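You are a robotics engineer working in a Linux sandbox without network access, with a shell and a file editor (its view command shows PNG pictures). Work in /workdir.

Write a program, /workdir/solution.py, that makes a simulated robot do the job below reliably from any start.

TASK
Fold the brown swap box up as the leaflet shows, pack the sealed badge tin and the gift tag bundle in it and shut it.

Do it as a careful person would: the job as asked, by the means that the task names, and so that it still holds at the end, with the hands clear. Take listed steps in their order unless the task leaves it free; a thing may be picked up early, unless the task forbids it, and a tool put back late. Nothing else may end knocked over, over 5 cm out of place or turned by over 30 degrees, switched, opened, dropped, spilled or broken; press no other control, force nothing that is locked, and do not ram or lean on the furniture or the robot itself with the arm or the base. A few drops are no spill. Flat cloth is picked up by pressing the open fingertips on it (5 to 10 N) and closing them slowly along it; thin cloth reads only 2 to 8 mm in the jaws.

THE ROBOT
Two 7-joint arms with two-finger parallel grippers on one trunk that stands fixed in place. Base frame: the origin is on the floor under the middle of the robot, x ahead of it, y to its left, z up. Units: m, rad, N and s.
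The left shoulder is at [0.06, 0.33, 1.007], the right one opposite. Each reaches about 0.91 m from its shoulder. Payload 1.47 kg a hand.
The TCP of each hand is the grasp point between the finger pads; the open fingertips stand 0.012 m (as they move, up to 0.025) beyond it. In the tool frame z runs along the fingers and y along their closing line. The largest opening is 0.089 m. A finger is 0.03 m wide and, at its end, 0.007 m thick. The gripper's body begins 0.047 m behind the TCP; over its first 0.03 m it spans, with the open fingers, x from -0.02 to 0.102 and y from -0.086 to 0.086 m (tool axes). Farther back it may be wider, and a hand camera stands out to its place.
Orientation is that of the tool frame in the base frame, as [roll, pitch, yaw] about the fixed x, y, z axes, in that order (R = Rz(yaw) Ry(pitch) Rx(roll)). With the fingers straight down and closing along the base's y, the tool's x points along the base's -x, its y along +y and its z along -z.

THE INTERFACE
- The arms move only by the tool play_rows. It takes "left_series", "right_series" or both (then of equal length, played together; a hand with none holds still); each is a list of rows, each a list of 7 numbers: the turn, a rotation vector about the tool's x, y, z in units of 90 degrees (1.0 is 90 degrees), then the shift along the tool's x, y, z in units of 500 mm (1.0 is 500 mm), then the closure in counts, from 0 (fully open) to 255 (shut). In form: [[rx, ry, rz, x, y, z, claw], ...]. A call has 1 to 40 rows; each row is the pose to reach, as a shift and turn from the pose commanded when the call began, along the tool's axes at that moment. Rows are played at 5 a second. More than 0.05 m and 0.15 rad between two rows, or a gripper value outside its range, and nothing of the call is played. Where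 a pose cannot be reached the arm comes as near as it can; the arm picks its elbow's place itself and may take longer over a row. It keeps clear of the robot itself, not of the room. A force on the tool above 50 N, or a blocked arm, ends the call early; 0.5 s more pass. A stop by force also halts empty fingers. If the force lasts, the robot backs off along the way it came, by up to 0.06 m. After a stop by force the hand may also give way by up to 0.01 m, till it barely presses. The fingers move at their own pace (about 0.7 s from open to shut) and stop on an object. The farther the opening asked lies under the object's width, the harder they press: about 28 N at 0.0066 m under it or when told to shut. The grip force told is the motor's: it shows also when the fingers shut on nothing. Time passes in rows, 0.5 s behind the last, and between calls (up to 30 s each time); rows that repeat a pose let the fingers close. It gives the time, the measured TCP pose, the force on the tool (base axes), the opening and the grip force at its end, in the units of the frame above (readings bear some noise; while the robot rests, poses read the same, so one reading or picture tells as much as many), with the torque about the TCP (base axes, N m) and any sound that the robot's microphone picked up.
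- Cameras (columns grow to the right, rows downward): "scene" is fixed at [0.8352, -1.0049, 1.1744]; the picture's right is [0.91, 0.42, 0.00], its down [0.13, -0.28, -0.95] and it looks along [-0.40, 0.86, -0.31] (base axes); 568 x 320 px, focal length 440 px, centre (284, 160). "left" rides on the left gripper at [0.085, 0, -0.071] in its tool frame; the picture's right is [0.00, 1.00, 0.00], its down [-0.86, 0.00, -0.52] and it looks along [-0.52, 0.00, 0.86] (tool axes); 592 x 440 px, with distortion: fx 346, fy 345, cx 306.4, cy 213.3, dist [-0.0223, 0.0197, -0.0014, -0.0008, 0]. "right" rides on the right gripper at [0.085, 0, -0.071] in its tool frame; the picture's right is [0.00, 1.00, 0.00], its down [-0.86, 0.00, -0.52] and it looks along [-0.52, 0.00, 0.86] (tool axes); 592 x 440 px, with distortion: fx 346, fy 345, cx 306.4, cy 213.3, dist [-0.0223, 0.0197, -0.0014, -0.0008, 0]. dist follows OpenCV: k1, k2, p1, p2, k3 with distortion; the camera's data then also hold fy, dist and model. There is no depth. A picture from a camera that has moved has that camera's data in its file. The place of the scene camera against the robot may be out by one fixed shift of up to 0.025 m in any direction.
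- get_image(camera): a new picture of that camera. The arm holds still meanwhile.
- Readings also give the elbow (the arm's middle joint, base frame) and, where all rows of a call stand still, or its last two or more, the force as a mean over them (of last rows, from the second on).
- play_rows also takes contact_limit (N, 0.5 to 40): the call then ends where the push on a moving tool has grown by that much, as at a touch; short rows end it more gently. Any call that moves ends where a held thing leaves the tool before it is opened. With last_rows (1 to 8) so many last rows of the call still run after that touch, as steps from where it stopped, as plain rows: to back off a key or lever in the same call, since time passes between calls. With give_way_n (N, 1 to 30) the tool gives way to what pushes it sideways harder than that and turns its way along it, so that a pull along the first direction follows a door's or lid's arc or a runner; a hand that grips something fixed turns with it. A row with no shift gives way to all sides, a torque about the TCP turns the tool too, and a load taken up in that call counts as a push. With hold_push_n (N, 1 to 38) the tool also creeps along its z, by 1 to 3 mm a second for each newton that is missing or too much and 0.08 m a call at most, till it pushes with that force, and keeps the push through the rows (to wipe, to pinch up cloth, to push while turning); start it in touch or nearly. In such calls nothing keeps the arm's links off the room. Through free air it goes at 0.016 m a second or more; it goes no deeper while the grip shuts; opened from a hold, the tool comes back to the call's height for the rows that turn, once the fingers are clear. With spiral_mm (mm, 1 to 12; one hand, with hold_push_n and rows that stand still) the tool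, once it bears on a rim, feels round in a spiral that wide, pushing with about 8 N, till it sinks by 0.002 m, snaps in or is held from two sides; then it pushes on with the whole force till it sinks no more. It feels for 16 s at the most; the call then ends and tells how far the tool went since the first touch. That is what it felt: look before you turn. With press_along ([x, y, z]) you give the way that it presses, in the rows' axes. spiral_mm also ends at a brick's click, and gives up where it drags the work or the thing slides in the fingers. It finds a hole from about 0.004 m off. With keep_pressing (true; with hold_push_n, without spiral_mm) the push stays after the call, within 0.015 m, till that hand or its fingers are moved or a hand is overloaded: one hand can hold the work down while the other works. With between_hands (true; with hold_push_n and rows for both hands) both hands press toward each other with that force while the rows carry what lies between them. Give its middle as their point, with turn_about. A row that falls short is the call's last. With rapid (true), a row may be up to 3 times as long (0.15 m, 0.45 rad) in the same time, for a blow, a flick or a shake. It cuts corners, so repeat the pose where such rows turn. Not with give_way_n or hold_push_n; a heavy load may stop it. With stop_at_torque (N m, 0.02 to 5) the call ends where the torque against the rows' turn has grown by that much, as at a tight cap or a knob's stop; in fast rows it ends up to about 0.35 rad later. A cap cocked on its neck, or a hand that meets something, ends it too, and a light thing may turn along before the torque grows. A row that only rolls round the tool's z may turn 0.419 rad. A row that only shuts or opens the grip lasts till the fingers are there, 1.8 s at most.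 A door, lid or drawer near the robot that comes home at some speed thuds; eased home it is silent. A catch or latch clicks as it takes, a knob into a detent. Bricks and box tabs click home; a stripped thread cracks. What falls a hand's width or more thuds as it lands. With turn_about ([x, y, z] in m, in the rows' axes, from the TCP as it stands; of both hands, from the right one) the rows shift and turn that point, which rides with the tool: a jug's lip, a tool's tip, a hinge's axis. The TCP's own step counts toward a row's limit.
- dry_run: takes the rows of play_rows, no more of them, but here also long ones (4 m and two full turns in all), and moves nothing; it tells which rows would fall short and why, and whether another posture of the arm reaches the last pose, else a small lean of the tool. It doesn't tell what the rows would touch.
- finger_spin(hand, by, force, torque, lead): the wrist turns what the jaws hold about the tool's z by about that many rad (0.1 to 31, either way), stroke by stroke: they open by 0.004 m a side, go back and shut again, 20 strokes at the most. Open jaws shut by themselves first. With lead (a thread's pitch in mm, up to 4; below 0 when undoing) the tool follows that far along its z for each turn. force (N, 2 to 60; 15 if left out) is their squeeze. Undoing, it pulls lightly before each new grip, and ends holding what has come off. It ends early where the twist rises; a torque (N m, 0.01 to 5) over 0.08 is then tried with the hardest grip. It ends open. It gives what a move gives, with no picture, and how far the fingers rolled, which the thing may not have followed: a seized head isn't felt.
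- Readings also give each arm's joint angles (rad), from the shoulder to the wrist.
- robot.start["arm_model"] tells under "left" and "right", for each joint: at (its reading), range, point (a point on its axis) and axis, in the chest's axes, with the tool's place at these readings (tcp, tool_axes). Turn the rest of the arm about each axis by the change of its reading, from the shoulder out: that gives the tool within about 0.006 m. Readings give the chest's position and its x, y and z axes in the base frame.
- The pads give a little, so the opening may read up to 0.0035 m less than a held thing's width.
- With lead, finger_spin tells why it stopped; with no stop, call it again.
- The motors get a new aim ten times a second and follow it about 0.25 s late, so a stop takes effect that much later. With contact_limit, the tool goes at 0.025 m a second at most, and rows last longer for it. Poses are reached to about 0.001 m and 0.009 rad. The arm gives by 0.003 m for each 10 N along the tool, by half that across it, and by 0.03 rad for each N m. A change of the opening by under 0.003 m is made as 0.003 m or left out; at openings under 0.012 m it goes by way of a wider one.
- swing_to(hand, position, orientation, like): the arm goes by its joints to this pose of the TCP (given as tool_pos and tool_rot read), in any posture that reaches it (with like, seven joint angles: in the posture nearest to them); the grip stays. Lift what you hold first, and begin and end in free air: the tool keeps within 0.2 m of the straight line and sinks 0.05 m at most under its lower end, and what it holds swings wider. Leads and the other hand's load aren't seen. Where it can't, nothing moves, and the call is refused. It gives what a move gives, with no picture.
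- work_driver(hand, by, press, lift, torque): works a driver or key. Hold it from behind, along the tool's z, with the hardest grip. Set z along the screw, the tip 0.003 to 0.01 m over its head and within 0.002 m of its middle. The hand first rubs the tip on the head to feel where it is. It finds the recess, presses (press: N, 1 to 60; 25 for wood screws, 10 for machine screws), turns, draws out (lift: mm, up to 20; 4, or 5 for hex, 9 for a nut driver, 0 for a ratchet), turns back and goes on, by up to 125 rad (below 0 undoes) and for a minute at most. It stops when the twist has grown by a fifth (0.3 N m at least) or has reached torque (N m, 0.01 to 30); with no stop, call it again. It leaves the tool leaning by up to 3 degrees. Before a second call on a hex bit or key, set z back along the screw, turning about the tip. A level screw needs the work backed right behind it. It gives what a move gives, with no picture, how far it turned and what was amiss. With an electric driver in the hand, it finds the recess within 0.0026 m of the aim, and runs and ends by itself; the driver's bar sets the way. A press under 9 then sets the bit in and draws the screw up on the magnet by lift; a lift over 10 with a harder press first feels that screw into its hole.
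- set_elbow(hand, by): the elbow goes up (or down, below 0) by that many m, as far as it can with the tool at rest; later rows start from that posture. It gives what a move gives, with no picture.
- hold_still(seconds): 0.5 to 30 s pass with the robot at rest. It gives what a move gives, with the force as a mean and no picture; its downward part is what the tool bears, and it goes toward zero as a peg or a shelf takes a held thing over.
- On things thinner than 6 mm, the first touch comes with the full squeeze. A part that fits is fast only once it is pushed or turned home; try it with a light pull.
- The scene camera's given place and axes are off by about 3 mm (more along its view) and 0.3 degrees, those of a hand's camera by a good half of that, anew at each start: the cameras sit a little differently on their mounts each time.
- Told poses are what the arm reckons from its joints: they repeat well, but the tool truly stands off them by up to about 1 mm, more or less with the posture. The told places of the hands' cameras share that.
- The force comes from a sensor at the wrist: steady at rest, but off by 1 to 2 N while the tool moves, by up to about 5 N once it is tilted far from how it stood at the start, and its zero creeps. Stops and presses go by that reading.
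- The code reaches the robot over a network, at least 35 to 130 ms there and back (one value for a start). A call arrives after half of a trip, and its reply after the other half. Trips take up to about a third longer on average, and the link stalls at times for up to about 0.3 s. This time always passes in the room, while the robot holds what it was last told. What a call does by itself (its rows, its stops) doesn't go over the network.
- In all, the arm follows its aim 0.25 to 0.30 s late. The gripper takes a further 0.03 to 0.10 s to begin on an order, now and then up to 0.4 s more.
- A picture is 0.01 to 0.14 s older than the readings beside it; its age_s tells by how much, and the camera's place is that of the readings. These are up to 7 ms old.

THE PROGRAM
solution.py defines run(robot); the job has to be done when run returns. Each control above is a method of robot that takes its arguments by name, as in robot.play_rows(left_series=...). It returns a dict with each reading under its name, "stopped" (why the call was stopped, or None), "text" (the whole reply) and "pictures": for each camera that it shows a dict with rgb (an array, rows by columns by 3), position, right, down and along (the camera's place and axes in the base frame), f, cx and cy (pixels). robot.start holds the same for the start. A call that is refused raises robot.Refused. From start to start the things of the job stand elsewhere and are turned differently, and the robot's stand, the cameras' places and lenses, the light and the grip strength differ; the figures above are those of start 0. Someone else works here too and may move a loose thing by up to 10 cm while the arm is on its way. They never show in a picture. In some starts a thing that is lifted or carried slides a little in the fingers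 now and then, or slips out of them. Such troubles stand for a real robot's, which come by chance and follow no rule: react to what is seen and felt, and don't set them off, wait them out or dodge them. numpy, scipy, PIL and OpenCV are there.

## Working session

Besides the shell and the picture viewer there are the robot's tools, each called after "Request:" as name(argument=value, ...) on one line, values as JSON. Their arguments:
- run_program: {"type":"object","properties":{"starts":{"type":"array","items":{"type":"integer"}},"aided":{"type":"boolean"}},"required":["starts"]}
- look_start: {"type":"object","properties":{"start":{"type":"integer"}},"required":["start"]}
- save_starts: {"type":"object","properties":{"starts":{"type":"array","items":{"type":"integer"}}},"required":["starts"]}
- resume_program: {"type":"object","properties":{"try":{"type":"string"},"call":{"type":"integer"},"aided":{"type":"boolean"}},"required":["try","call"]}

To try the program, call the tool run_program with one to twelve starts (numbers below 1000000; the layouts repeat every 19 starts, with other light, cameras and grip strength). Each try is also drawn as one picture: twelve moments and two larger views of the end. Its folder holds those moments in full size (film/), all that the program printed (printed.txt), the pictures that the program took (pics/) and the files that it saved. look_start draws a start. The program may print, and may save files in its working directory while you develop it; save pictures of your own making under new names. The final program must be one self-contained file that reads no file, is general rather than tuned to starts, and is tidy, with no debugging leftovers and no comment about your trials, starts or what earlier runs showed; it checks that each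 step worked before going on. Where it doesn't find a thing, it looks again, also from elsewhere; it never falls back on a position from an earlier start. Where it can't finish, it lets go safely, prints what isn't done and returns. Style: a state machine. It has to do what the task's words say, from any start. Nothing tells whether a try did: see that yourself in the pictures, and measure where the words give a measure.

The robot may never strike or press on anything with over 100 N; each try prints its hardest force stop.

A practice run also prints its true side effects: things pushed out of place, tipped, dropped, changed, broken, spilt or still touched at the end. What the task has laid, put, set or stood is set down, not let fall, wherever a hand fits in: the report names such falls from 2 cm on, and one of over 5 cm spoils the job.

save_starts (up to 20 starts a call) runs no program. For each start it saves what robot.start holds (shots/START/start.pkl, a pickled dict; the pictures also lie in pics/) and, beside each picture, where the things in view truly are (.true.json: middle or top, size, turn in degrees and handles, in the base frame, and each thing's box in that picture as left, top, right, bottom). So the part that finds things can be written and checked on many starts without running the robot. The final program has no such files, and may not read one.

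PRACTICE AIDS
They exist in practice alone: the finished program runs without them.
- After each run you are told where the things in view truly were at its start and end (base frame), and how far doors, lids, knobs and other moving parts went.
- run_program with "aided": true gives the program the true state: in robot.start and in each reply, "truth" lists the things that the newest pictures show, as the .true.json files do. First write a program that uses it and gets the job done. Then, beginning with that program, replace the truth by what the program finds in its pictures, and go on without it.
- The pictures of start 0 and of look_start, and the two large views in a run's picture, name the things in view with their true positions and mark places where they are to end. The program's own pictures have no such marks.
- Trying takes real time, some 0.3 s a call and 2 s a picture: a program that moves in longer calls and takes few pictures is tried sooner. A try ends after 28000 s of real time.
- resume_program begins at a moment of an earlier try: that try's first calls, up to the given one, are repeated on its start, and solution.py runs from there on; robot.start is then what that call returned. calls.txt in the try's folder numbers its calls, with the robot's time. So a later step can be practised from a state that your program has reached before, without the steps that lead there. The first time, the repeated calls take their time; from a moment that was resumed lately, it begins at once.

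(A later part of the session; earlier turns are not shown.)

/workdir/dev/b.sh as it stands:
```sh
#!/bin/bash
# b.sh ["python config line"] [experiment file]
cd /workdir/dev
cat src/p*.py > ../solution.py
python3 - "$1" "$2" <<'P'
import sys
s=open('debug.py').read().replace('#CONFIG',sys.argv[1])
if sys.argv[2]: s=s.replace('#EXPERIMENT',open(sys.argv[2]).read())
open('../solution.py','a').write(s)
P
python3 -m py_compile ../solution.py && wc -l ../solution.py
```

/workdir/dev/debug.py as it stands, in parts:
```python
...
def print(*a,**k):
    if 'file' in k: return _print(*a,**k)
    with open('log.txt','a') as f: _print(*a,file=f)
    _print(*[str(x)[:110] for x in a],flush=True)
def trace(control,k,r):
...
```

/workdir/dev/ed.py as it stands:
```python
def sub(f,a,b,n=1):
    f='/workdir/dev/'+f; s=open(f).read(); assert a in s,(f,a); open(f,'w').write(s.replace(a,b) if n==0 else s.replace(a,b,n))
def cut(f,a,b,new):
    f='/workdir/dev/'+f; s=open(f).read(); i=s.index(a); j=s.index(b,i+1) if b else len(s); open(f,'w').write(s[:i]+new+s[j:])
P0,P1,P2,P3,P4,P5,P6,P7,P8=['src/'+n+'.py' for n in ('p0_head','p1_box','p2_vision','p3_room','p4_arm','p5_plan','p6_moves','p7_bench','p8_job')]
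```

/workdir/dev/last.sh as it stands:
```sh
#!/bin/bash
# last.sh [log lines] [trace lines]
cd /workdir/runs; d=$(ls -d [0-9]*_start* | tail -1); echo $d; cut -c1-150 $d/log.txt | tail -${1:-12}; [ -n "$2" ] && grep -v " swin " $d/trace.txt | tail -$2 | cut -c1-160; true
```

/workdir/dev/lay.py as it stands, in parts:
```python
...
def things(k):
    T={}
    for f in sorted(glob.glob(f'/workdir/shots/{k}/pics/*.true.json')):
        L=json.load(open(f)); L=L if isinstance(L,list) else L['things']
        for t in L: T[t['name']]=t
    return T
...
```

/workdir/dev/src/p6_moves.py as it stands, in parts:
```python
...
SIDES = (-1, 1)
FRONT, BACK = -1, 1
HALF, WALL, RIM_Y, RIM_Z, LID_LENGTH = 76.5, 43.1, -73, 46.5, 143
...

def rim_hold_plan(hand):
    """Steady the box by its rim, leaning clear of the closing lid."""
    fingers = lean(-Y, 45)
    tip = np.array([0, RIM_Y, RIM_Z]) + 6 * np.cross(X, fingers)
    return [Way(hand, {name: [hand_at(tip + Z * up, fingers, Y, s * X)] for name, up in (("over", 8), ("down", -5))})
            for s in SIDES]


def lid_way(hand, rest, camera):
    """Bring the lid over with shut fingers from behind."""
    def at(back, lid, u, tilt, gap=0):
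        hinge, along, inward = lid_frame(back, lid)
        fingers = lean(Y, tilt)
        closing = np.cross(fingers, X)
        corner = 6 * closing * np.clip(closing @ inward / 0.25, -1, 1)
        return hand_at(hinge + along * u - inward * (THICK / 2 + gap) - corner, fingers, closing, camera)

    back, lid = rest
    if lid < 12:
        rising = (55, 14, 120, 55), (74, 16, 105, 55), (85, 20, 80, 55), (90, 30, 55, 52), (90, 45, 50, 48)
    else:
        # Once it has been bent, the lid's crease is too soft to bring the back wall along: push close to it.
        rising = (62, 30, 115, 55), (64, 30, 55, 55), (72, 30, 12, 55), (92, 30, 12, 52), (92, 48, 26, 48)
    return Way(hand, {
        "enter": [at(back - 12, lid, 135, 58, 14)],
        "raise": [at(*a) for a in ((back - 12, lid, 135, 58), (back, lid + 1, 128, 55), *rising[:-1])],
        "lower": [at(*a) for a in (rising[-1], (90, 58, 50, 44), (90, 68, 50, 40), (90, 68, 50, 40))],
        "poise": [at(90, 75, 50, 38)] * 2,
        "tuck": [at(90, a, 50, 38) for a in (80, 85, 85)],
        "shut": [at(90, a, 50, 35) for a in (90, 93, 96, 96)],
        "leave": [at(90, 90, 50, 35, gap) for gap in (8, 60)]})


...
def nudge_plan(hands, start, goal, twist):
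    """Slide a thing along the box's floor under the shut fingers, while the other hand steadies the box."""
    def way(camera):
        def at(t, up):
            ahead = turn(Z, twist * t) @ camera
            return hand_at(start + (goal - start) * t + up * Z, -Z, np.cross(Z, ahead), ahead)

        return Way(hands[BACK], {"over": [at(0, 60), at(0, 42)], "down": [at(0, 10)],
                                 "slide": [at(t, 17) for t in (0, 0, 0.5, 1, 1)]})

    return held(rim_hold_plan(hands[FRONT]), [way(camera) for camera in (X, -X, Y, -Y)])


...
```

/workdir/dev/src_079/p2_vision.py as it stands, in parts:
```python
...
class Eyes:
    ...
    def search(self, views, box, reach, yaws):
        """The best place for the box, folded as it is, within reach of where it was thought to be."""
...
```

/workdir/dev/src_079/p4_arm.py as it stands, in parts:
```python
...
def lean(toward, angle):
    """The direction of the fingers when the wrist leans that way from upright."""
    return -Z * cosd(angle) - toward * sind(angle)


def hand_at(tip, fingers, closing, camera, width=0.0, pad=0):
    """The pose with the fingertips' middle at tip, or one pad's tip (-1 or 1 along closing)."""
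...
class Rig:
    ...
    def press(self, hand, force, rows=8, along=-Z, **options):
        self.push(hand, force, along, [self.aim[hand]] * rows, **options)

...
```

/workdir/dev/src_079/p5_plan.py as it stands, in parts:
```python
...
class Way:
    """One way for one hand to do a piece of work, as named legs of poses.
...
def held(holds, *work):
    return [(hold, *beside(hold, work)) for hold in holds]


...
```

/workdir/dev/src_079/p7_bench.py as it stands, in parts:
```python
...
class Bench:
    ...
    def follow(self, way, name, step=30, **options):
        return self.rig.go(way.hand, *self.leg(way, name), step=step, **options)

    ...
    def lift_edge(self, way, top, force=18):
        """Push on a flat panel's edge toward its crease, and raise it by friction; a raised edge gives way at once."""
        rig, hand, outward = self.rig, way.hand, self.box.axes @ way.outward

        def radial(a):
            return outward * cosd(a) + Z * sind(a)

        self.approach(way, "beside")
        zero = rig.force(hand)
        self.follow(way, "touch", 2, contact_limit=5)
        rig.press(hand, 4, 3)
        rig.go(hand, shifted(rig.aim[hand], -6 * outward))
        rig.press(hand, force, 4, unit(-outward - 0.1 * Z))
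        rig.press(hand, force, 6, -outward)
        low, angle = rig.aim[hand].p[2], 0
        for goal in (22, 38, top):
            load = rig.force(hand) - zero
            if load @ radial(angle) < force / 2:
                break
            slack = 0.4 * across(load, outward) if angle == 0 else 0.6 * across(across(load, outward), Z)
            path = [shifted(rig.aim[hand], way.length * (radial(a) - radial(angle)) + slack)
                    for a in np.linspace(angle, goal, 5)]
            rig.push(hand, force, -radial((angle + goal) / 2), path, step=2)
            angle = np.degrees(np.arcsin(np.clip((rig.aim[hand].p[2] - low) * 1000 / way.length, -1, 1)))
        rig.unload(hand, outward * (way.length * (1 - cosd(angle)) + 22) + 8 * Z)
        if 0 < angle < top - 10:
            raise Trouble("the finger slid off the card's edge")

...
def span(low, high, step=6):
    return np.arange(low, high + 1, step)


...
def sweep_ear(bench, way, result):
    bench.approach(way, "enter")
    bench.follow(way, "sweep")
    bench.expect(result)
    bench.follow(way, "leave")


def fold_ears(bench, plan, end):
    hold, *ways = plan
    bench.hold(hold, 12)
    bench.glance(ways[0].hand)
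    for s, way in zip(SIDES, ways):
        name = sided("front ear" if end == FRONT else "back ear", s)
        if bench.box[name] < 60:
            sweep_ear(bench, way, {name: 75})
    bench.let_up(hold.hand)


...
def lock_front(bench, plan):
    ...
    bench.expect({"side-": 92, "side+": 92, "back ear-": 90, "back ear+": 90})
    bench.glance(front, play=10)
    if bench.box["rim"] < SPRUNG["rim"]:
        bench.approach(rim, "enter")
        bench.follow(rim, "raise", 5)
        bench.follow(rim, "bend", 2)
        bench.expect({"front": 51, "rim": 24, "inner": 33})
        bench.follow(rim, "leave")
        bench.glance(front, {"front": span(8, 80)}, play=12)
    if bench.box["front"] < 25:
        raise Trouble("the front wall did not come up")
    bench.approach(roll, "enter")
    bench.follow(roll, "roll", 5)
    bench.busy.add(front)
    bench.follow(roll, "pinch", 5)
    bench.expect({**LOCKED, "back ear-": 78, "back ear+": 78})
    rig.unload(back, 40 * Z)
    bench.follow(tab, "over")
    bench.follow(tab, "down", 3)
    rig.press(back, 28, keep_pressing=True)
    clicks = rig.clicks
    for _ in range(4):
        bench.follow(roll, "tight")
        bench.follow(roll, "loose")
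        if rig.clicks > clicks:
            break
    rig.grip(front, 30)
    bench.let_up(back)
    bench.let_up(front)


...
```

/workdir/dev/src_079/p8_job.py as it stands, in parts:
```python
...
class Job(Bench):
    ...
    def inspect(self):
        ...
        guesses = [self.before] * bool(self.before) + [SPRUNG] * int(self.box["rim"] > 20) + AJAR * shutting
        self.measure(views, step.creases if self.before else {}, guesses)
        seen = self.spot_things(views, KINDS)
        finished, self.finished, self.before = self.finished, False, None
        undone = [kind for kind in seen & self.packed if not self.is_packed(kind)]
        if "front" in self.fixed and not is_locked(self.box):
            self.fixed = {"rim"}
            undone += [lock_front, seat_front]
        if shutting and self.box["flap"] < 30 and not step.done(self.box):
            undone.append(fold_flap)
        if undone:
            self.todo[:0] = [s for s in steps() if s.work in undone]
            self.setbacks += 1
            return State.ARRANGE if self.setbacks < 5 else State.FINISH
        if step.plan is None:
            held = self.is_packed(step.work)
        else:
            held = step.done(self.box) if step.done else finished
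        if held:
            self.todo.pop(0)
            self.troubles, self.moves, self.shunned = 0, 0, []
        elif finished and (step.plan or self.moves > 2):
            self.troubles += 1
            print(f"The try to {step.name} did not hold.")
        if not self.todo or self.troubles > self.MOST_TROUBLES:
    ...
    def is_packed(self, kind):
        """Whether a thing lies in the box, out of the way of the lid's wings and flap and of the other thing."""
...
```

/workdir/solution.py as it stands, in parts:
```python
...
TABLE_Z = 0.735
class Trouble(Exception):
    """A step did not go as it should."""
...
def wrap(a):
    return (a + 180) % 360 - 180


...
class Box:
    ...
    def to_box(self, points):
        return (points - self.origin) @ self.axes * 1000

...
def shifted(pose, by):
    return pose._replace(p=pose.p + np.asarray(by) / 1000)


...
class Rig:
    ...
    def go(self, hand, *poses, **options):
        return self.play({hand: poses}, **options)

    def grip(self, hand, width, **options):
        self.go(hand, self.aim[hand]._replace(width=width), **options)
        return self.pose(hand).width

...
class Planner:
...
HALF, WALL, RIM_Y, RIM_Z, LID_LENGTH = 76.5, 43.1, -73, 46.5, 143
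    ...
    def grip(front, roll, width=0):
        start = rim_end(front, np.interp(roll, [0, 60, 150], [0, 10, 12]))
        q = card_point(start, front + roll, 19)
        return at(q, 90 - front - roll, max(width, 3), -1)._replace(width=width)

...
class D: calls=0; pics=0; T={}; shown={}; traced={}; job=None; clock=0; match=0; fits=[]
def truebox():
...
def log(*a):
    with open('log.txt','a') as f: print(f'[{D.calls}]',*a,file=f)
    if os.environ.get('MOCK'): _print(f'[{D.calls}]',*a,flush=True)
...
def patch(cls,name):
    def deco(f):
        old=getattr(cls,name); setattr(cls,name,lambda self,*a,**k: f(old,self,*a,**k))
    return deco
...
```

```bash
cd /workdir/dev; ./last.sh 60 0 | cut -c1-130
```

```text
080_start19
[118] == fold the front ears in  t=0 tin err(-15,2) tilt 0
[124]     l down [0, 0, 1] off(-2,-2,0)
[127]   see r22 m=1.00 err(-1.9,-2.9,0.5)
[132]     r sweep [-1, 0, 0] S-=64 FE-=83 off(-2,-3,1)
[133]     r leave [-1, 0, 0] off(-2,-3,1)
[138]     r sweep [-1, 0, 0] S+=64 FE+=81 off(-2,-3,1)
[139]     r leave [-1, 0, 0] off(-2,-3,1)
[150]   see l23+r24 m=0.99 err(-1.4,-2.2,0.3) FE- 70/83 FE+ 81/81
[150] == fold the back ears in  t=317 tin err(-15,2) tilt 0
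[155]     r down [0, 0, 1] off(-2,-2,0)
[158]   see l26 m=1.00 err(-2.1,-1.4,0.2) FE- 70/83
[163]     l sweep [0, 0, 0] BE-=81 off(-3,-1,0)
[164]     l leave [0, 0, 0] off(-3,-1,0)
[169]     l sweep [0, 0, 0] BE+=78 off(-3,-1,0)
[170]     l leave [0, 0, 0] off(-3,-1,0)
[181]   see l27+r28 m=0.99 err(-1.5,-2.1,0.5) FE- 70/83 BE- 71/81 BE+ 77/78
[181] == raise the front wall  t=386 tin err(-15,2) tilt 0
[187]     l down [0, 0, 0] off(-2,-2,0)
[190]   see r30 m=1.00 err(-1.7,-3.5,0.5) FE- 70/83 BE- 71/81
[194]     r touch [-2, -1, 3] off(-2,-3,0)
[202]     edge IW=33 off(-4,-5,1)
[206]   see r31 m=0.99 err(-1.6,-2.7,0.1) FE- 70/83 BE- 71/81
[211]     r grip [-1, 3, 1] FW=6 WT=6 IW=51 off(-2,-2,1)
[212]     pinch 3.1 off(-2,-2,1)
[213]     r swing [1, 0, 0] FW=49 WT=0 IW=30 off(-2,-1,1)
[214]     r leave [-1, 0, 1] FW=39 off(-2,-1,1)
[225]   see l32+r33 m=1.00 err(-0.7,-1.9,0.4) FE- 70/83 BE- 72/81 FW 38/39 IW 29/30
[225] == roll the inner wall in  t=471 tin err(-10,1) tilt 0
[230]     l down [0, 1, 4] S-=90 S+=86 BE-=91 BE+=90
[231]     press 10 dz -3.3 Fz 7 S+=92 FE-=88 FE+=88
[233]   see r35 m=0.99 err(-1.4,-3.1,0.5) FE- 70/88 FE+ 80/88
[238]     r raise [0, -2, 0] FW=84 WT=3 IW=37 off(-1,-3,0)
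[239]     r bend [-4, -4, 16] FW=91 WT=42 IW=51 off(-2,-3,0)
[240]     r leave [-1, 0, 0] FW=50 WT=18 IW=33 off(-2,-3,0)
[244]   see r36 m=0.99 err(-0.2,-2.3,0.5) FE- 70/90 FE+ 80/90 FW 50/50
[249]     r roll [0, 1, 4] FW=87 WT=43 IW=82 off(-0,-2,0)
[250]    !! stopped in row 4 (right hand): the held thing left the tool; the commanded pose is now the measured one
[251]     r pinch [0, 4, 2] FW=90 WT=38 IW=128 off(-0,-2,1)
[253]     l over [0, 0, 0] BE-=81 BE+=78
[255]     press 28 dz 3.1 Fz 28 WT=47 IW=121
[256]     r tight [3, -2, 0] WT=59
[257]     r loose [-1, -3, 0] S+=88 WT=75 IW=95
[258]     r tight [0, -3, 0] IW=107
[259]    * heard: click, click
[259]     r loose [1, -3, 0] WT=82 IW=97 off(-1,2,-0)
[272]   see l37+r38 m=1.00 err(-0.5,-2.0,0.5)
[272] == press the tabs home  t=566 tin err(-10,1) tilt 0
[277]     r down [0, 0, 1] off(-0,-2,0)
[278]     press 26 dz -1.0 Fz 24 FE-=91 FE+=91 WT=85 IW=94 off(-2,-3,0)
[286]   see r40+l41 m=0.99 err(-2.1,-1.7,0.0)
[286] stop off(-2,-2,0)
```

```bash
cd /workdir/dev; python3 - <<'E'
exec(open('/workdir/dev/ed.py').read())
sub(P7,"sweep_ear(bench, way, {name: 75})","sweep_ear(bench, way, {name: 80})")
sub(P8,'''        if shutting and self.box["flap"] < 30''','''        if step.work is lock_front and self.box["front"] < 25:
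            undone.append(lift_front)
        if shutting and self.box["flap"] < 30''')
sub(P7,'{"front": span(8, 80)}','{"front": span(2, 80)}')
E
cd ../runs; for d in 079_start21 079_start32 079_start30 079_start33; do echo $d; grep -E "hold_pu=18" -B1 -A1 $d/trace.txt | sed -E 's/ [lr]\[[-0-9,]*\] w[0-9]+ F\[[-0-9,]*\]//' | cut -c1-120 | grep -v "^--" | head -$([ $d = 079_start21 ] && echo 38 || echo 0); done
```

```text
079_start21
28 play  L[-93,13,4] w61 F[-4,0,6]  
29 play hold_pu=18 L[-86,13,3] w64 F[-13,0,10]  
30 play hold_pu=18 L[-86,13,3] w65 F[-17,1,12]  @(606, 13, -30) 
31 play hold_pu=18 L[-85,14,13] w64 F[-16,3,-1] S-=13 @(613, 9, -32) 
32 play hold_pu=18 L[-20,15,14] w60 F[0,0,0] S-=0 
33 play  L[-44,13,22] w60 F[0,0,0]  
60 play  L[-95,14,3] w62 F[-3,0,5]  
61 play hold_pu=18 L[-87,13,3] w64 F[-13,0,11]  
62 play hold_pu=18 L[-86,14,3] w65 F[-18,1,13]  @(605, 2, -32) 
63 play hold_pu=18 L[-86,13,13] w63 F[-16,3,0] S-=13 @(612, -2, -34) 
64 play hold_pu=18 L[-27,15,17] w60 F[0,0,0] S-=0 @(614, -2, -34) 
65 play  L[-52,14,25] w60 F[0,1,0]  
92 play  L[-93,15,3] w60 F[-2,0,4]  
93 play hold_pu=18 L[-86,15,3] w64 F[-13,0,10]  
94 play hold_pu=18 L[-86,15,3] w65 F[-17,2,11]  @(604, -9, -35) 
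95 play hold_pu=18 L[-85,15,14] w64 F[-16,4,0] S-=14 @(611, -12, -36) 
96 play hold_pu=18 L[-29,15,17] w60 F[0,0,0] S-=0 @(613, -13, -37) 
97 play  L[-54,14,25] w60 F[0,0,0]  
124 play  L[-96,16,4] w61 F[-4,0,6]  
125 play hold_pu=18 L[-87,17,3] w64 F[-12,0,10]  
126 play hold_pu=18 L[-86,16,3] w65 F[-17,1,12]  @(603, -18, -37) 
127 play hold_pu=18 L[-88,17,3] w61 F[-2,0,4]  stopped in row 4 (left hand): the held t
128 play hold_pu=18 L[-88,17,4] w61 F[-2,1,1] S-=2 @(607, -20, -38) stopped in row 9 (left hand): the held t
129 play hold_pu=18 L[-85,17,14] w64 F[-17,4,0] S-=16 @(610, -22, -39) 
130 play hold_pu=18 L[-18,19,11] w60 F[0,0,0] S-=0 
131 play  L[-41,17,20] w60 F[1,0,0]  
158 play  L[-94,16,4] w61 F[-3,0,5]  
159 play hold_pu=18 L[-87,17,3] w64 F[-13,0,11]  
160 play hold_pu=18 L[-87,16,3] w65 F[-16,1,11]  @(600, -30, -39) 
161 play hold_pu=18 L[-85,16,13] w64 F[-17,4,0] S-=14 @(606, -33, -41) 
162 play hold_pu=18 L[-72,17,36] w63 F[-12,3,8] S-=50 @(608, -34, -41) 
163 play hold_pu=18 L[-68,17,38] w64 F[-13,0,12] S-=54 
164 play  L[-103,13,40] w60 F[1,0,0] S-=24 
237 play  L[95,14,3] w60 F[3,-1,3]  
238 play hold_pu=18 L[88,15,4] w63 F[14,0,0]  
239 play hold_pu=18 L[88,14,5] w64 F[17,0,0] S+=2 
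240 play hold_pu=18 L[83,14,22] w64 F[16,1,2] S+=27 @(542, 59, 9) 
241 play hold_pu=18 L[75,15,33] w64 F[15,1,7] S+=45 
079_start32
079_start30
079_start33
```

```bash
cd /workdir/dev; cat > t28.py <<'E'
import glob,re,sys
for d in sorted(glob.glob('/workdir/runs/'+sys.argv[1])):
    st={}; grp=[]; out=[]; pos=None
    for l in open(d+'/trace.txt'):
        if int(l.split()[0])>420: break
        st.update({a:int(b) for a,b in re.findall(r'(\S+)=(-?\d+)(?=\s)',l)})
        p=re.search(r'@\((-?\d+), (-?\d+), (-?\d+)\)',l); pos=tuple(map(int,p.groups())) if p else pos
        if re.search(r'hold_pu=(1[5-9]|2[0-2]) ',l):
            m=re.search(r'[LR]\[(-?\d+),(-?\d+),(-?\d+)\] w\d+ F\[(-?\d+),(-?\d+),(-?\d+)\]',l); v=list(map(int,m.groups())); grp.append((v,dict(st),pos))
        elif grp:
            x,y=grp[0][0][:2]; n='IW' if y<-100 else 'S-' if x<0 else 'S+'
            ang=lambda s: s.get(n,0)+(s.get('WT',0) if n=='IW' else 0)
            a,b=grp[0][2],grp[min(2,len(grp)-1)][2]
            out.append(f"{n}:Fz{grp[1][0][5]} "+'/'.join(str(ang(g[1])) for g in grp[1:])+f" d{round(((a[0]-b[0])**2+(a[1]-b[1])**2)**.5)}"); grp=[]
    print(d[14:].ljust(12),' | '.join(out))
E
python3 t28.py '07[89]_*'
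```

```text
078_start1   S-:Fz14 0/13/50/55 d11 | S+:Fz0 3/26/46/62 d2 | IW:Fz12 0/23/47/71 d4
078_start11  S-:Fz13 0/0/15/0 d3 | S-:Fz14 0/0/14/0 d4 | S-:Fz13 0/15/49/53 d9 | S+:Fz1 0/26/44/59 d2 | IW:Fz12 0/22/47/78 d4
078_start12  S-:Fz11 0/13/50/53 d11 | S+:Fz0 3/28/47/60 d2 | IW:Fz8 0/24/46/82 d0
078_start14  S-:Fz0 2/25/44/59 d3 | S+:Fz13 0/14/49/57 d11 | IW:Fz10 0/25/44/78 d0
078_start15  S-:Fz13 0/13/50/55 d12 | S+:Fz1 4/28/47/64 d2 | IW:Fz11 0/24/45/76 d3
078_start18  S-:Fz14 0/0/14/49/58 d4 | S+:Fz1 2/26/46/60 d2 | IW:Fz11 0/23/45/76 d3
078_start3   S-:Fz10 0/13/54/54 d11 | S+:Fz0 4/29/48/63 d2 | IW:Fz11 0/25/46/81 d2
078_start5   S-:Fz12 0/14/50/55 d10 | S+:Fz-1 2/26/47/60 d0 | IW:Fz7 0/25/44/90 d0
078_start7   S-:Fz13 0/13/50/54 d12 | S+:Fz0 2/27/46/62 d1 | IW:Fz9 0/25/43/79 d2
079_start19  S-:Fz13 0/13/49/55 d14 | S+:Fz0 2/27/47/61 d2 | IW:Fz9 0/23/45/71 d2
079_start21  S-:Fz12 0/13/0 d11 | S-:Fz13 0/13/0 d12 | S-:Fz11 0/14/0 d11 | S-:Fz12 0/0/2/16/0 d3 | S-:Fz11 0/14/50/54 d10 | S+:Fz0 2/27/45/58 d2 | IW:Fz7 0/23/46/79 d0
079_start26  S-:Fz11 0/12/49/56 d11 | S+:Fz0 2/25/46/60 d2 | IW:Fz8 0/25/43/74 d0
079_start27  S-:Fz12 0/14/52/52 d11 | S+:Fz0 3/28/47/62 d2 | IW:Fz9 0/24/48/81 d2
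079_start29  S-:Fz13 0/14/49/54 d11 | S+:Fz0 0/25/44/60 d1 | IW:Fz11 0/21/47/72 d3
079_start30  S-:Fz12 0/0/14/2 d3 | S-:Fz12 2/16/51/58 d12 | S+:Fz1 2/26/46/59 d1 | IW:Fz11 0/21/48/77 d4
079_start32  S-:Fz0 2/25/47/58 d2 | S+:Fz12 0/13/0 d12 | S+:Fz14 0/0/14/0 d3 | S+:Fz12 0/0/15/1 d8 | S+:Fz13 1/14/49/54 d11 | IW:Fz8 0/23/46/80 d0
079_start33  S-:Fz0 0/25/45/58 d2 | S+:Fz11 0/15/49/54 d10 | IW:Fz7 0/24/44/80 d0
```

```bash
cd /workdir/dev; python3 - <<'E'
exec(open('/workdir/dev/ed.py').read())
sub(P7,"for goal in (22, 38, top):","for goal in (32, 42, top):")
sub(P7,"-radial((angle + goal) / 2)","-radial((2 * angle + goal) / 3)")
E
cd ../runs; for d in 079_start32 079_start27 079_start33 079_start29; do echo $d; grep -B3 -A4 -m1 "hold_pu=28" $d/trace.txt | cut -c1-175; done
```

```text
079_start32
414 play  l[-51,-71,18] w14 F[-1,0,3] R[-1,70,50] w63 F[0,0,-1] S-=90 S+=90 BE-=75 BE+=78 @(587, 6, 180) 
415 play  l[-50,-72,18] w15 F[0,0,3] R[49,-77,58] w0 F[0,0,-1]  
416 play  l[-50,-72,18] w15 F[0,0,2] R[48,-78,53] w0 F[3,2,6]  
417 play hold_pu=28 keep_pr=True l[-50,-74,18] w15 F[-2,-3,1] R[49,-80,51] w0 F[9,6,28] WT=52 IW=117 
418 play  L[-50,-75,17] w9 F[0,0,1] r[48,-77,50] w0 F[0,0,1] S-=88 S+=88 WT=72 IW=109 stopped in row 3 (right hand): the force
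419 play  L[-50,-73,18] w32 F[0,1,1] r[47,-79,52] w0 F[-1,-1,2] WT=57 IW=98 @(587, 8, 180) 
420 play  L[-50,-74,72] w31 F[1,0,0] r[47,-80,52] w0 F[-1,-2,3] S-=84 S+=84 FW=88 WT=48 IW=77 @(588, 8, -180) 
421 play  R[61,-61,93] w0 F[1,0,-1] S-=75 S+=76 FE-=78 FE+=76 FW=52 WT=34 IW=70 @(586, 1, -179) 
079_start27
296 play  L[-1,74,60] w65 F[0,0,0] r[50,-70,25] w15 F[-2,-2,11] BE-=79 BE+=76 
297 play  L[-52,-78,58] w0 F[0,0,0] r[49,-70,25] w15 F[-1,-1,10] WT=24 
298 play  L[-52,-77,53] w0 F[-3,4,12] r[49,-70,25] w15 F[0,-1,9]  
299 play hold_pu=28 keep_pr=True L[-51,-79,52] w0 F[-9,6,27] r[50,-71,24] w15 F[1,-2,8] WT=26 IW=134 
300 play  l[-52,-78,52] w0 F[-8,6,27] R[50,-71,24] w13 F[2,-1,7] WT=32 IW=132 
301 play  l[-52,-79,51] w0 F[-8,6,29] R[46,-70,17] w16 F[0,0,1] WT=34 IW=130 @(540, 118, 8) 
302 play  l[-51,-78,51] w0 F[-8,7,29] R[46,-72,18] w12 F[1,-1,2] WT=43 IW=128 BW=-2 
303 play  l[-51,-77,50] w0 F[-6,6,27] R[45,-72,17] w12 F[-1,-3,2] S-=89 S+=89 WT=54 IW=119 
079_start33
309 play  l[-51,-70,21] w15 F[-1,-2,6] R[-1,65,58] w62 F[-1,-1,0] BE-=78 BE+=78 
310 play  l[-51,-70,21] w15 F[-1,-2,5] R[51,-77,57] w0 F[0,-1,0]  @(554, -80, 174) 
311 play  l[-51,-70,21] w15 F[-1,-2,5] R[50,-76,53] w0 F[3,2,11]  
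312 play hold_pu=28 keep_pr=True l[-51,-71,20] w15 F[-2,-3,4] R[50,-77,52] w0 F[6,5,27] WT=38 IW=128 
313 play  L[-51,-73,20] w12 F[-3,-3,4] r[50,-77,52] w0 F[7,6,27] WT=44 
314 play  L[-49,-72,17] w13 F[-1,-4,1] r[50,-76,49] w0 F[7,7,28] S-=88 S+=89 FW=89 WT=72 IW=102 
315 play  L[-49,-74,17] w10 F[-3,-3,0] r[50,-75,49] w0 F[7,8,28] IW=107 
316 play  L[-48,-72,16] w14 F[-1,-3,0] r[50,-76,48] w0 F[5,5,26] WT=82 IW=97 BW=-2 
079_start29
272 play  L[1,65,59] w64 F[0,1,0] r[49,-71,20] w14 F[1,-2,5] S-=88 S+=88 BE-=77 BE+=78 
273 play  L[-50,-78,59] w0 F[0,1,0] r[48,-71,20] w14 F[1,-2,5]  
274 play  L[-51,-77,52] w0 F[-3,2,7] r[48,-71,20] w14 F[1,-2,4]  
275 play hold_pu=28 keep_pr=True L[-50,-77,49] w0 F[-12,7,29] r[47,-72,18] w14 F[2,-2,0] FW=89 WT=73 IW=99 
276 play  l[-50,-76,49] w0 F[-11,7,28] R[47,-74,17] w10 F[2,-3,1] IW=107 
277 play  l[-50,-77,48] w0 F[-9,5,27] R[45,-72,16] w14 F[-1,-4,-2] WT=82 IW=97 
278 play  l[-50,-78,48] w0 F[-7,3,26] R[45,-71,17] w30 F[0,-1,-1]  
279 play  L[-49,-77,72] w0 F[0,1,0] r[48,-71,17] w30 F[0,-1,-1]  
```

```bash
cd /workdir/dev; python3 - <<'E'
exec(open('/workdir/dev/ed.py').read())
sub(P7,'''    bench.follow(tab, "down", 3)
    rig.press(back, 28, keep_pressing=True)
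    clicks = rig.clicks
    for _ in range(4):
        bench.follow(roll, "tight")
        bench.follow(roll, "loose")
        if rig.clicks > clicks:
            break
''','''    bench.follow(tab, "down", 3)
    clicks = rig.clicks
    rig.press(back, 28, keep_pressing=True)
    for _ in range(6):
        if rig.clicks == clicks:
            bench.follow(roll, "tight")
            bench.follow(roll, "loose")
''')
E
cd ../runs; cat 07[289]_*/log.txt | grep -E "^Trying|did not hold" | sed -E 's/row [0-9]+/row N/; s/\((left|right) hand\)//' | cut -c1-110 | sort | uniq -c | sort -rn | head -30; grep -h "agreement" 07[89]_*/log.txt | awk '{print $3}' | sort | head -12 | tr '\n' ' '; grep -h "sight" 079_*/log.txt | cut -c10- | tr -d ' ' | tr '\n' ' ' | sed 's/sight//g; s/\.0//g'
```

```text
     15 Trying to shut the lid: the box does not look as it should
     10 Trying to pack the tags: the fingers missed the tags
      9 Trying to fold the left side up: the finger slid off the card's edge
      7 Trying to fold the right side up: the finger slid off the card's edge
      5 Trying to roll the inner wall in: the front wall did not come up
      5 Trying to pack the tin: the tin is gone from its place
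      3 Trying to raise the front wall: the finger slid off the card's edge
      2 Trying to roll the inner wall in: the box does not look as it should
      2 Trying to roll the inner wall in: stopped in row N : the force on the tool passed its limit at 50 N (the readi
      2 Trying to fold the left side up: stopped in row N : the held thing left the tool; the commanded pose is now th
      1 Trying to roll the inner wall in: the box has shifted under the hand that holds it
      1 Trying to raise the back wall: stopped in row N : the held thing left the tool; the commanded pose is now the 
      1 Trying to pack the tags: the left hand finds no place to look from
      1 Trying to pack the tags: stopped in row N : the held thing left the tool; the commanded pose is now the measur
      1 Trying to pack the tags: left hand out of reach, approached as far as the arm can: row N (row 26: joint 7 at i
      1 Trying to fold the right side up: stopped in row N : the held thing left the tool; the commanded pose is now t
      1 Trying to fold the left side up: the tags is gone from its place
      1 The try to shut the lid did not hold.
0.77 0.81 0.83 0.84 0.84 0.85 0.86 0.86 0.86 0.87 0.88 0.89 ([1,-2],0,3) ([-1,-2],-1,24) ([1,-0],0,1) ([4,-2],0,2) ([0,0],0,1) ([4,1],0,1) ([-1,-4],0,1) ([-1,-3],0,0) ([-3,-3],0,1) ([2,-1],0,8) ([-1,1],-2,0) ([0,1],-1,3) ([0,2],0,1) ([1,-1],0,1) ([-3,1],0,1) None ([-1,-2],0,1) ([2,-2],0,15) ([1,1],-1,2) ([2,1],1,7) ([2,-2],0,1) ([1,-2],-1,2) ([-0,1],0,2) ([-4,2],0,17) ([1,-0],0,1) ([-2,-2],-1,0) ([-1,1],0,1) ([-1,5],0,5) ([-2,0],0,1) ([-1,0],0,1) ([0,-2],0,1) ([1,-2],0,6) ([1,-3],-1,2) ([2,0],0,1) ([-0,0],0,1) ([-1,-1],0,0) ([0,-2],0,1) ([2,0],0,0) ([1,-1],0,2) ([-2,-0],0,2) ([0,-0],0,8) ([-1,-2],0,1) ([-0,1],0,2) ([-2,-3],0,1) ([2,-3],0,3)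 ([-0,-2],0,2) ([3,-0],0,12) ([-0,1],0,1) ([4,1],0,2) ([-3,0],0,2) ([1,0],0,0) ([-3,-0],0,1) ([-1,1],0,2) ([1,2],0,2) ([2,-0],0,12) 
```

```bash
cd /workdir/dev; cat > x50.py <<'E'
@patch(Job,'carry')
def _(old,self,route,thing,goal):
    inside=lambda p: HALF-np.abs(self.box.to_box(p)[:2]).max()
    if inside(goal.origin)<0 or not DROP.get(thing.kind): return old(self,route,thing,goal)
    d=DROP[thing.kind].pop(0); rig,hand=self.rig,route.hand
    path=[p._replace(width=rig.aim[hand].width) for p in route.legs['carry']]
    rows=[r[hand] for r in rig.rows({hand:path},2,2)]
    k=next(i for i,p in enumerate(rows) if inside(p.p)>d)
    rig.go(hand,*rows[:k:10],rows[k],step=20,spin=6)
    rig.grip(hand,80); rig.go(hand,*[rig.aim[hand]]*3); rig.go(hand,shifted(rig.aim[hand],30*Z)); rig.grip(hand,45)
    self.things[thing.kind]=thing._replace(origin=np.r_[rig.aim[hand].p[:2],TABLE_Z],misfit=np.inf)
    log('DROP',d,np.round(self.box.to_box(rows[k].p)))
    raise Trouble('forced drop')
@patch(Job,'pack')
def _(old,self,kind):
    tb=truebox()
    for k,n in (('tags','gift tag bundle'),('tin','sealed badge tin')):
        t=D.T[n]; s=self.things.get(k); log('   true',k,np.round(tb.to_box(np.array(t['centre']))),'tilt',t['tilt'],'yaw',round(wrap(t['yaw']-tb['yaw'])),'| thought',s and (np.round(tb.to_box(s.origin)[:2]).tolist(),round(wrap(s.yaw-tb['yaw'])),np.round(s.misfit)))
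    old(self,kind)
E
grep -E "== pack|transfer" ../runs/079_start29/log.txt | cut -c1-120; ./b.sh "RESUME=('079_start29',$(grep -m1 '== pack the tags' ../runs/079_start29/log.txt | sed -E 's/^\[([0-9]+).*/\1/')); DROP={'tags':[6],'tin':[-6]}" x50.py; grep RESUME= ../solution.py
```

```text
[14]   transfer tags right tilt 0 cost 6.3 [0.452 0.208] 282 -> [ 0.635 -0.325] 270 (0s)
[488] == pack the tags  t=1001
[488]   transfer tags right tilt 0 cost 0.3 [ 0.635 -0.327] 270 -> [0.535 0.013] 208 (0s)
[510] == pack the tin  t=1040
[510]   transfer tin left tilt 30 cost 5.6 [0.819 0.031] 245 -> [ 0.635 -0.2  ] 240 (1s)
[531] == pack the tin  t=1078
[531]   transfer tin right tilt 0 cost 0.0 [ 0.637 -0.2  ] 293 -> [0.587 0.043] 298 (0s)
2398 ../solution.py
RESUME=('079_start29',488); DROP={'tags':[6],'tin':[-6]}
```

Request:
resume_program(try="079_start29", call=488, aided=true)

```text
start 29: the program ran to its end; ended at 1345 s after 178 calls; force stops 0; side effects: none; picture: runs/081_start29/film.png
truly, at the start (base frame, m): brown swap box middle [0.553, 0.015, 0.736], turned -22.0 degrees; sealed badge tin middle [0.817, 0.031, 0.743], turned -119.0 degrees; brown swap box inside top [0.554, 0.016, 0.738], turned -22.0 degrees; gift tag bundle middle [0.451, 0.208, 0.743], turned -78.0 degrees; brown swap box left lid wing middle [0.544, 0.228, 0.736], turned to 0.0 degrees (shut 90.0, open 0.0); brown swap box left back ear middle [0.499, 0.142, 0.736], turned to 0.0 degrees (shut 90.0, open 0.0); brown swap box inner wall middle [0.498, -0.122, 0.736], turned to 0.0 degrees (shut 90.0, open 0.0); brown swap box wall top middle [0.507, -0.099, 0.736], turned to 0.0 degrees (shut 90.0, open 0.0); brown swap box front wall middle [0.517,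 -0.076, 0.736], turned to -0.0 degrees (shut 90.0, open 0.0); brown swap box left front ear middle [0.425, -0.042, 0.736], turned to -0.0 degrees (shut 90.0, open 0.0); brown swap box lid middle [0.625, 0.192, 0.736], turned to 0.0 degrees (shut 90.0, open 0.0); brown swap box lid flap middle [0.658, 0.274, 0.736], turned to 0.0 degrees (shut 90.0, open 0.0); tape measure case middle [0.319, 0.007, 0.771], turned -30.0 degrees; brown swap box right front ear middle [0.607, -0.115, 0.736], turned to -0.0 degrees (shut 90.0, open 0.0); brown swap box back wall middle [0.59, 0.106, 0.736], turned to -0.0 degrees (shut 90.0, open 0.0); brown swap box left side middle [0.462, 0.051, 0.736], turned to 0.0 degrees (shut 90.0, open 0.0)
truly, at the end (base frame, m): brown swap box middle [0.563, 0.024, 0.736], turned 27.0 degrees; brown swap box inside top [0.562, 0.026, 0.738], turned 27.0 degrees
truly, parts that move: brown swap box left lid wing turns from 90 (shut) to 0 (open) degrees: 0 at the start, 0 to 163.5 on the way, 90.3 at the end; brown swap box left back ear turns from 90 (shut) to 0 (open) degrees: 0 at the start, -24.3 to 96.3 on the way, 89.4 at the end; brown swap box inner wall turns from 90 (shut) to 0 (open) degrees: 0 at the start, 0 to 123.6 on the way, 91.1 at the end; brown swap box wall top turns from 90 (shut) to 0 (open) degrees: 0 at the start, -0.2 to 89.2 on the way, 88 at the end; brown swap box front wall turns from 90 (shut) to 0 (open) degrees: -0 at the start, -0.1 to 90.7 on the way, 89.3 at the end; brown swap box left front ear turns from 90 (shut) to 0 (open) degrees: -0 at the start, -24.3 to 90.9 on the way, 89.5 at the end; brown swap box lid turns from 90 (shut) to 0 (open) degrees: 0 at the start, -0.8 to 94 on the way, 94 at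 the end; brown swap box lid flap turns from 90 (shut) to 0 (open) degrees: 0 at the start, -1.2 to 102.5 on the way, 85.8 at the end
Trying to pack the tags: forced drop
Trying to pack the tin: forced drop
The box is folded, packed and shut.
```

```bash
cd /workdir/dev; ./last.sh 70 | cut -c1-140
```

```text
081_start29
[488] == pack the tags  t=0
[488]    true tags [ -99. -345.    8.] tilt 0 yaw -117 | thought ([-98.0, -347.0], 62, np.float64(5.0))
[488]    true tin [ 231. -117.    8.] tilt 0 yaw -147 | thought ([234.0, -118.0], 50, np.float64(6.0))
[488]   transfer tags right tilt 0 cost 0.3 [ 0.635 -0.327] 270 -> [0.535 0.013] 208 (0s)
[493]     sight ([-1.0, 2.0], 0, 2)
[501] DROP 6 [-42. -69.  86.]
Trying to pack the tags: forced drop
[501] == recover 
[510]   see r69+l70 m=0.99 err(1.5,-0.8,0.0) BE+ 96/87
[510] == pack the tags  t=1037 tags err(13,1) tilt 50
[510]    true tags [-43. -53.  39.] tilt 50 yaw 180 | thought ([-31.0, -58.0], 13, np.float64(12.0))
[510]    true tin [ 231. -117.    8.] tilt 0 yaw -147 | thought ([232.0, -117.0], 38, np.float64(4.0))
[510]     cost 87 1l:down{arms: 87}
[522]     l down [0, 2, 1] IW=91
[536]   see r72+l73 m=1.00 err(1.7,-0.8,0.1) BE+ 97/87
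[536] == pack the tags  t=1097
[536]    true tags [-46.   9.  11.] tilt 0 yaw -178 | thought ([-46.0, 7.0], 2, np.float64(1.0))
[536]    true tin [ 230. -117.    8.] tilt 0 yaw -147 | thought ([233.0, -118.0], 35, np.float64(5.0))
[561]   see r75+l76 m=1.00 err(1.7,-0.6,-0.1) BE+ 97/87
[561] == pack the tin  t=1152
[561]    true tags [-29.   1.  11.] tilt 0 yaw 180 | thought ([-29.0, -1.0], 0, np.float64(2.0))
[561]    true tin [ 230. -117.    8.] tilt 0 yaw -147 | thought ([232.0, -117.0], 114, np.float64(4.0))
[561]   transfer tin left tilt 30 cost 5.5 [0.819 0.031] 247 -> [ 0.635 -0.2  ] 240 (1s)
[565]     sight ([-2.0, -0.0], 0, 1)
[570]     sight ([-2.0, 1.0], 0, 1)
[575]     done
[582]   see l79+r80 m=1.00 err(1.6,-0.3,-0.1) BE+ 98/87
[582] == pack the tin  t=1188
[582]    true tags [-29.   1.  11.] tilt 0 yaw 180 | thought ([-29.0, -1.0], 0, np.float64(2.0))
[582]    true tin [ -38. -237.    8.] tilt 0 yaw -154 | thought ([-36.0, -237.0], 1, np.float64(5.0))
[582]   transfer tin right tilt 0 cost 0.0 [ 0.639 -0.2  ] 299 -> [0.587 0.043] 298 (0s)
[586]     sight ([-2.0, -2.0], 0, 2)
[594] DROP -6 [  6. -82.  85.]
Trying to pack the tin: forced drop
[594] == recover 
[603]   see r82+l83 m=1.00 err(1.7,-0.7,-0.1) BE+ 99/87
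[603] == pack the tin  t=1221 tin err(1,1) tilt 180
[603]    true tags [-29.   1.  11.] tilt 0 yaw 180 | thought ([-28.0, 0.0], 0, np.float64(2.0))
[603]    true tin [   7. -132.    8.] tilt 180 yaw 160 | thought ([9.0, -132.0], 41, np.float64(11.0))
[603]   transfer tin right tilt 0 cost 0.3 [ 0.629 -0.086] 354 -> [0.588 0.042] 298 (0s)
[608]     sight ([0.0, -1.0], 0, 7)
[613]     sight ([2.0, 1.0], 0, 11)
[618]     done tin err(4,-1) tilt 180
[625]   see r86+l87 m=1.00 err(1.5,-0.5,-0.2) BE+ 99/87
[625] == shut the lid  t=1259 tin err(4,-1) tilt 180
[641]   see l90 m=0.94 err(1.6,-0.5,-0.1) BE+ 100/87
[645]     l raise [1, 2, 1] BE-=90 BE+=90 BW=91 LID=28
[646]     l lower [-1, 4, 3] LID=66 FL=48
[649]     r enter [0, 0, -2] FL=40
[650]     l poise [1, 1, 2] LID=74
[651]     r push [0, -3, -2] LID=70 FL=98
[652]     l tuck [0, 3, 8] LID=78 FL=102 off(1,2,1)
[653]     r leave [-1, 0, -1] LID=84 FL=93 off(1,2,1)
[654]     l shut [0, 1, 5] LID=94 FL=86 off(1,2,1)
[655]     l leave [1, 1, 0] off(1,2,1)
[665]   see l91+r92 m=1.00 err(1.2,-0.4,0.3) BE+ 99/89 BW 90/89 LID 91/94 FL 60/86
[665] == finish 
The box is folded, packed and shut.
[666] final S-=90 S+=90 FE-=90 FE+=90 BE-=89 BE+=89 FW=89 WT=88 IW=91 BW=89 LID=94 W-=90 W+=94 FL=86 t=1345
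```

```bash
cd /workdir/dev; python3 - <<'E'
exec(open('/workdir/dev/ed.py').read())
cut(P6,"def rim_hold_plan(hand):","def lid_way(",'''def rim_hold_plan(hand, places=(0,)):
    """Steady the box by its rim, leaning clear of the closing lid."""
    fingers = lean(-Y, 45)
    tip = np.array([0, RIM_Y, RIM_Z]) + 6 * np.cross(X, fingers)
    return [Way(hand, {name: [hand_at(tip + x * X + up * Z, fingers, Y, s * X)] for name, up in (("over", 8), ("down", -5))},
                abs(x) / 25) for s in SIDES for x in places]


''')
sub(P6,"held(rim_hold_plan(hands[FRONT]), [way(camera)","held(rim_hold_plan(hands[FRONT], (0, -55, 55)), [way(camera)")
E
./b.sh "RESUME=('079_start29',488); DROP={'tags':[-5],'tin':[10]}; STEPS=2" x50.py
```

```text
2398 ../solution.py
```

Request:
resume_program(try="079_start29", call=488, aided=true)

```text
start 29: the program ran to its end; ended at 1241 s after 134 calls; force stops 0; side effects: sealed badge tin was let fall 4 cm into its place; picture: runs/082_start29/film.png
truly, at the start (base frame, m): brown swap box middle [0.553, 0.015, 0.736], turned -22.0 degrees; sealed badge tin middle [0.817, 0.031, 0.743], turned -119.0 degrees; brown swap box inside top [0.554, 0.016, 0.738], turned -22.0 degrees; gift tag bundle middle [0.451, 0.208, 0.743], turned -78.0 degrees; brown swap box left lid wing middle [0.544, 0.228, 0.736], turned to 0.0 degrees (shut 90.0, open 0.0); brown swap box left back ear middle [0.499, 0.142, 0.736], turned to 0.0 degrees (shut 90.0, open 0.0); brown swap box inner wall middle [0.498, -0.122, 0.736], turned to 0.0 degrees (shut 90.0, open 0.0); brown swap box wall top middle [0.507, -0.099, 0.736], turned to 0.0 degrees (shut 90.0, open 0.0); brown swap box front wall middle [0.517, -0.076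, 0.736], turned to -0.0 degrees (shut 90.0, open 0.0); brown swap box left front ear middle [0.425, -0.042, 0.736], turned to -0.0 degrees (shut 90.0, open 0.0); brown swap box lid middle [0.625, 0.192, 0.736], turned to 0.0 degrees (shut 90.0, open 0.0); brown swap box lid flap middle [0.658, 0.274, 0.736], turned to 0.0 degrees (shut 90.0, open 0.0); tape measure case middle [0.319, 0.007, 0.771], turned -30.0 degrees; brown swap box right front ear middle [0.607, -0.115, 0.736], turned to -0.0 degrees (shut 90.0, open 0.0); brown swap box back wall middle [0.59, 0.106, 0.736], turned to -0.0 degrees (shut 90.0, open 0.0); brown swap box left side middle [0.462, 0.051, 0.736], turned to 0.0 degrees (shut 90.0, open 0.0)
truly, at the end (base frame, m): brown swap box middle [0.558, 0.027, 0.736], turned 28.0 degrees; sealed badge tin middle [0.589, 0.024, 0.746], turned -155.0 degrees; brown swap box inside top [0.557, 0.028, 0.738], turned 28.0 degrees; gift tag bundle middle [0.533, 0.013, 0.746], turned -152.0 degrees; brown swap box lid flap middle [0.449, 0.233, 0.858], turned to 47.9 degrees (shut 90.0, open 0.0); brown swap box left lid wing middle [0.417, 0.139, 0.816], turned to 90.3 degrees (shut 90.0, open 0.0); brown swap box lid middle [0.478, 0.178, 0.801], turned to -0.1 degrees (shut 90.0, open 0.0); brown swap box right lid wing middle [0.543, 0.206, 0.816], turned to 94.3 degrees (shut 90.0, open 0.0); brown swap box left back ear middle [0.477, 0.068, 0.758], turned to 87.0 degrees (shut 90.0, open 0.0); tape measure case middle [0.319, 0.007, 0.771], turned -30.0 degrees; brown swap box back wall middle [0.514, 0.11, 0.749], turned to 34.3 degrees (shut 90.0, open 0.0); brown swap box left side middle [0.49, -0.009, 0.758], turned to 89.6 degrees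 (shut 90.0, open 0.0); brown swap box right back ear middle [0.569, 0.117, 0.758], turned to 86.8 degrees (shut 90.0, open 0.0); brown swap box wall top middle [0.592, -0.038, 0.78], turned to 85.8 degrees (shut 90.0, open 0.0); brown swap box left front ear middle [0.549, -0.061, 0.758], turned to 89.5 degrees (shut 90.0, open 0.0); brown swap box right side middle [0.626, 0.063, 0.758], turned to 89.0 degrees (shut 90.0, open 0.0)
truly, parts that move: brown swap box left lid wing turns from 90 (shut) to 0 (open) degrees: 0 at the start, 0 to 90.4 on the way, 90.3 at the end; brown swap box left back ear turns from 90 (shut) to 0 (open) degrees: 0 at the start, 0 to 87.1 on the way, 87 at the end; brown swap box inner wall turns from 90 (shut) to 0 (open) degrees: 0 at the start, 0 to 93.2 on the way, 93.2 at the end; brown swap box wall top turns from 90 (shut) to 0 (open) degrees: 0 at the start, 0 to 86.7 on the way, 85.8 at the end; brown swap box front wall turns from 90 (shut) to 0 (open) degrees: -0 at the start, -0 to 89.4 on the way, 89.3 at the end; brown swap box left front ear turns from 90 (shut) to 0 (open) degrees: -0 at the start, -0 to 89.5 on the way, 89.5 at the end; brown swap box lid turns from 90 (shut) to 0 (open) degrees: 0 at the start, -0.1 to 0.2 on the way, -0.1 at the end; brown swap box lid flap turns from 90 (shut) to 0 (open) degrees: 0 at the start, 0 to 47.9 on the way, 47.9 at the end
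Trying to pack the tags: forced drop
Trying to pack the tin: forced drop
```

```bash
cd /workdir/dev; ./last.sh 70 | grep -v -E " see |sight" | cut -c1-140
```

```text
082_start29
[488] == pack the tags  t=0
[488]    true tags [ -99. -345.    8.] tilt 0 yaw -117 | thought ([-98.0, -347.0], 62, np.float64(5.0))
[488]    true tin [ 231. -117.    8.] tilt 0 yaw -147 | thought ([234.0, -118.0], 50, np.float64(6.0))
[488]   transfer tags right tilt 0 cost 0.3 [ 0.635 -0.327] 270 -> [0.535 0.013] 208 (0s)
[501] DROP -5 [-45. -81.  86.]
Trying to pack the tags: forced drop
[501] == recover 
[510] == pack the tags  t=1036 tags err(-10,6) tilt 60
[510]    true tags [-38. -91.  40.] tilt 60 yaw -176 | thought ([-43.0, -81.0], -117, np.float64(inf))
[510]    true tin [ 231. -117.    8.] tilt 0 yaw -147 | thought ([233.0, -118.0], 49, np.float64(6.0))
[533]     cost 10 1l:down{arms: 8}
[558] == pack the tags  t=1134
[558]    true tags [ -24. -136.    8.] tilt 0 yaw -171 | thought ([-22.0, -136.0], 9, np.float64(4.0))
[558]    true tin [ 232. -118.    8.] tilt 0 yaw -147 | thought ([233.0, -117.0], 48, np.float64(6.0))
[558]   transfer tags right tilt 0 cost 0.0 [ 0.601 -0.104] 37 -> [0.534 0.013] 28 (0s)
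[573]     done
[580] == pack the tin  t=1172
[580]    true tags [-29.  -1.  11.] tilt 0 yaw -180 | thought ([-27.0, -1.0], 0, np.float64(1.0))
[580]    true tin [ 231. -118.    8.] tilt 0 yaw -147 | thought ([233.0, -119.0], 38, np.float64(6.0))
[580]   transfer tin left tilt 30 cost 5.6 [0.819 0.032] 246 -> [ 0.635 -0.2  ] 240 (1s)
[594]     done
[601] == pack the tin  t=1210
[601]    true tags [-29.  -1.  11.] tilt 0 yaw -180 | thought ([-27.0, -2.0], 0, np.float64(1.0))
[601]    true tin [ -38. -238.    8.] tilt 0 yaw -154 | thought ([-36.0, -239.0], 1, np.float64(6.0))
[601]   transfer tin right tilt 0 cost 0.0 [ 0.638 -0.201] 299 -> [0.586 0.044] 298 (0s)
[613] DROP 10 [ 11. -66.  85.]
Trying to pack the tin: forced drop
[613] == recover 
[622] stop 
```

```bash
cd /workdir/dev; python3 - <<'E'
exec(open('/workdir/dev/ed.py').read())
sub(P8,'''            held = self.is_packed(step.work)
''','''            held = finished and self.is_packed(step.work)
''')
E
./b.sh "RESUME=('079_start29',488); DROP={'tags':[40],'tin':[38]}; STEPS=2" x50.py
```

```text
2398 ../solution.py
```

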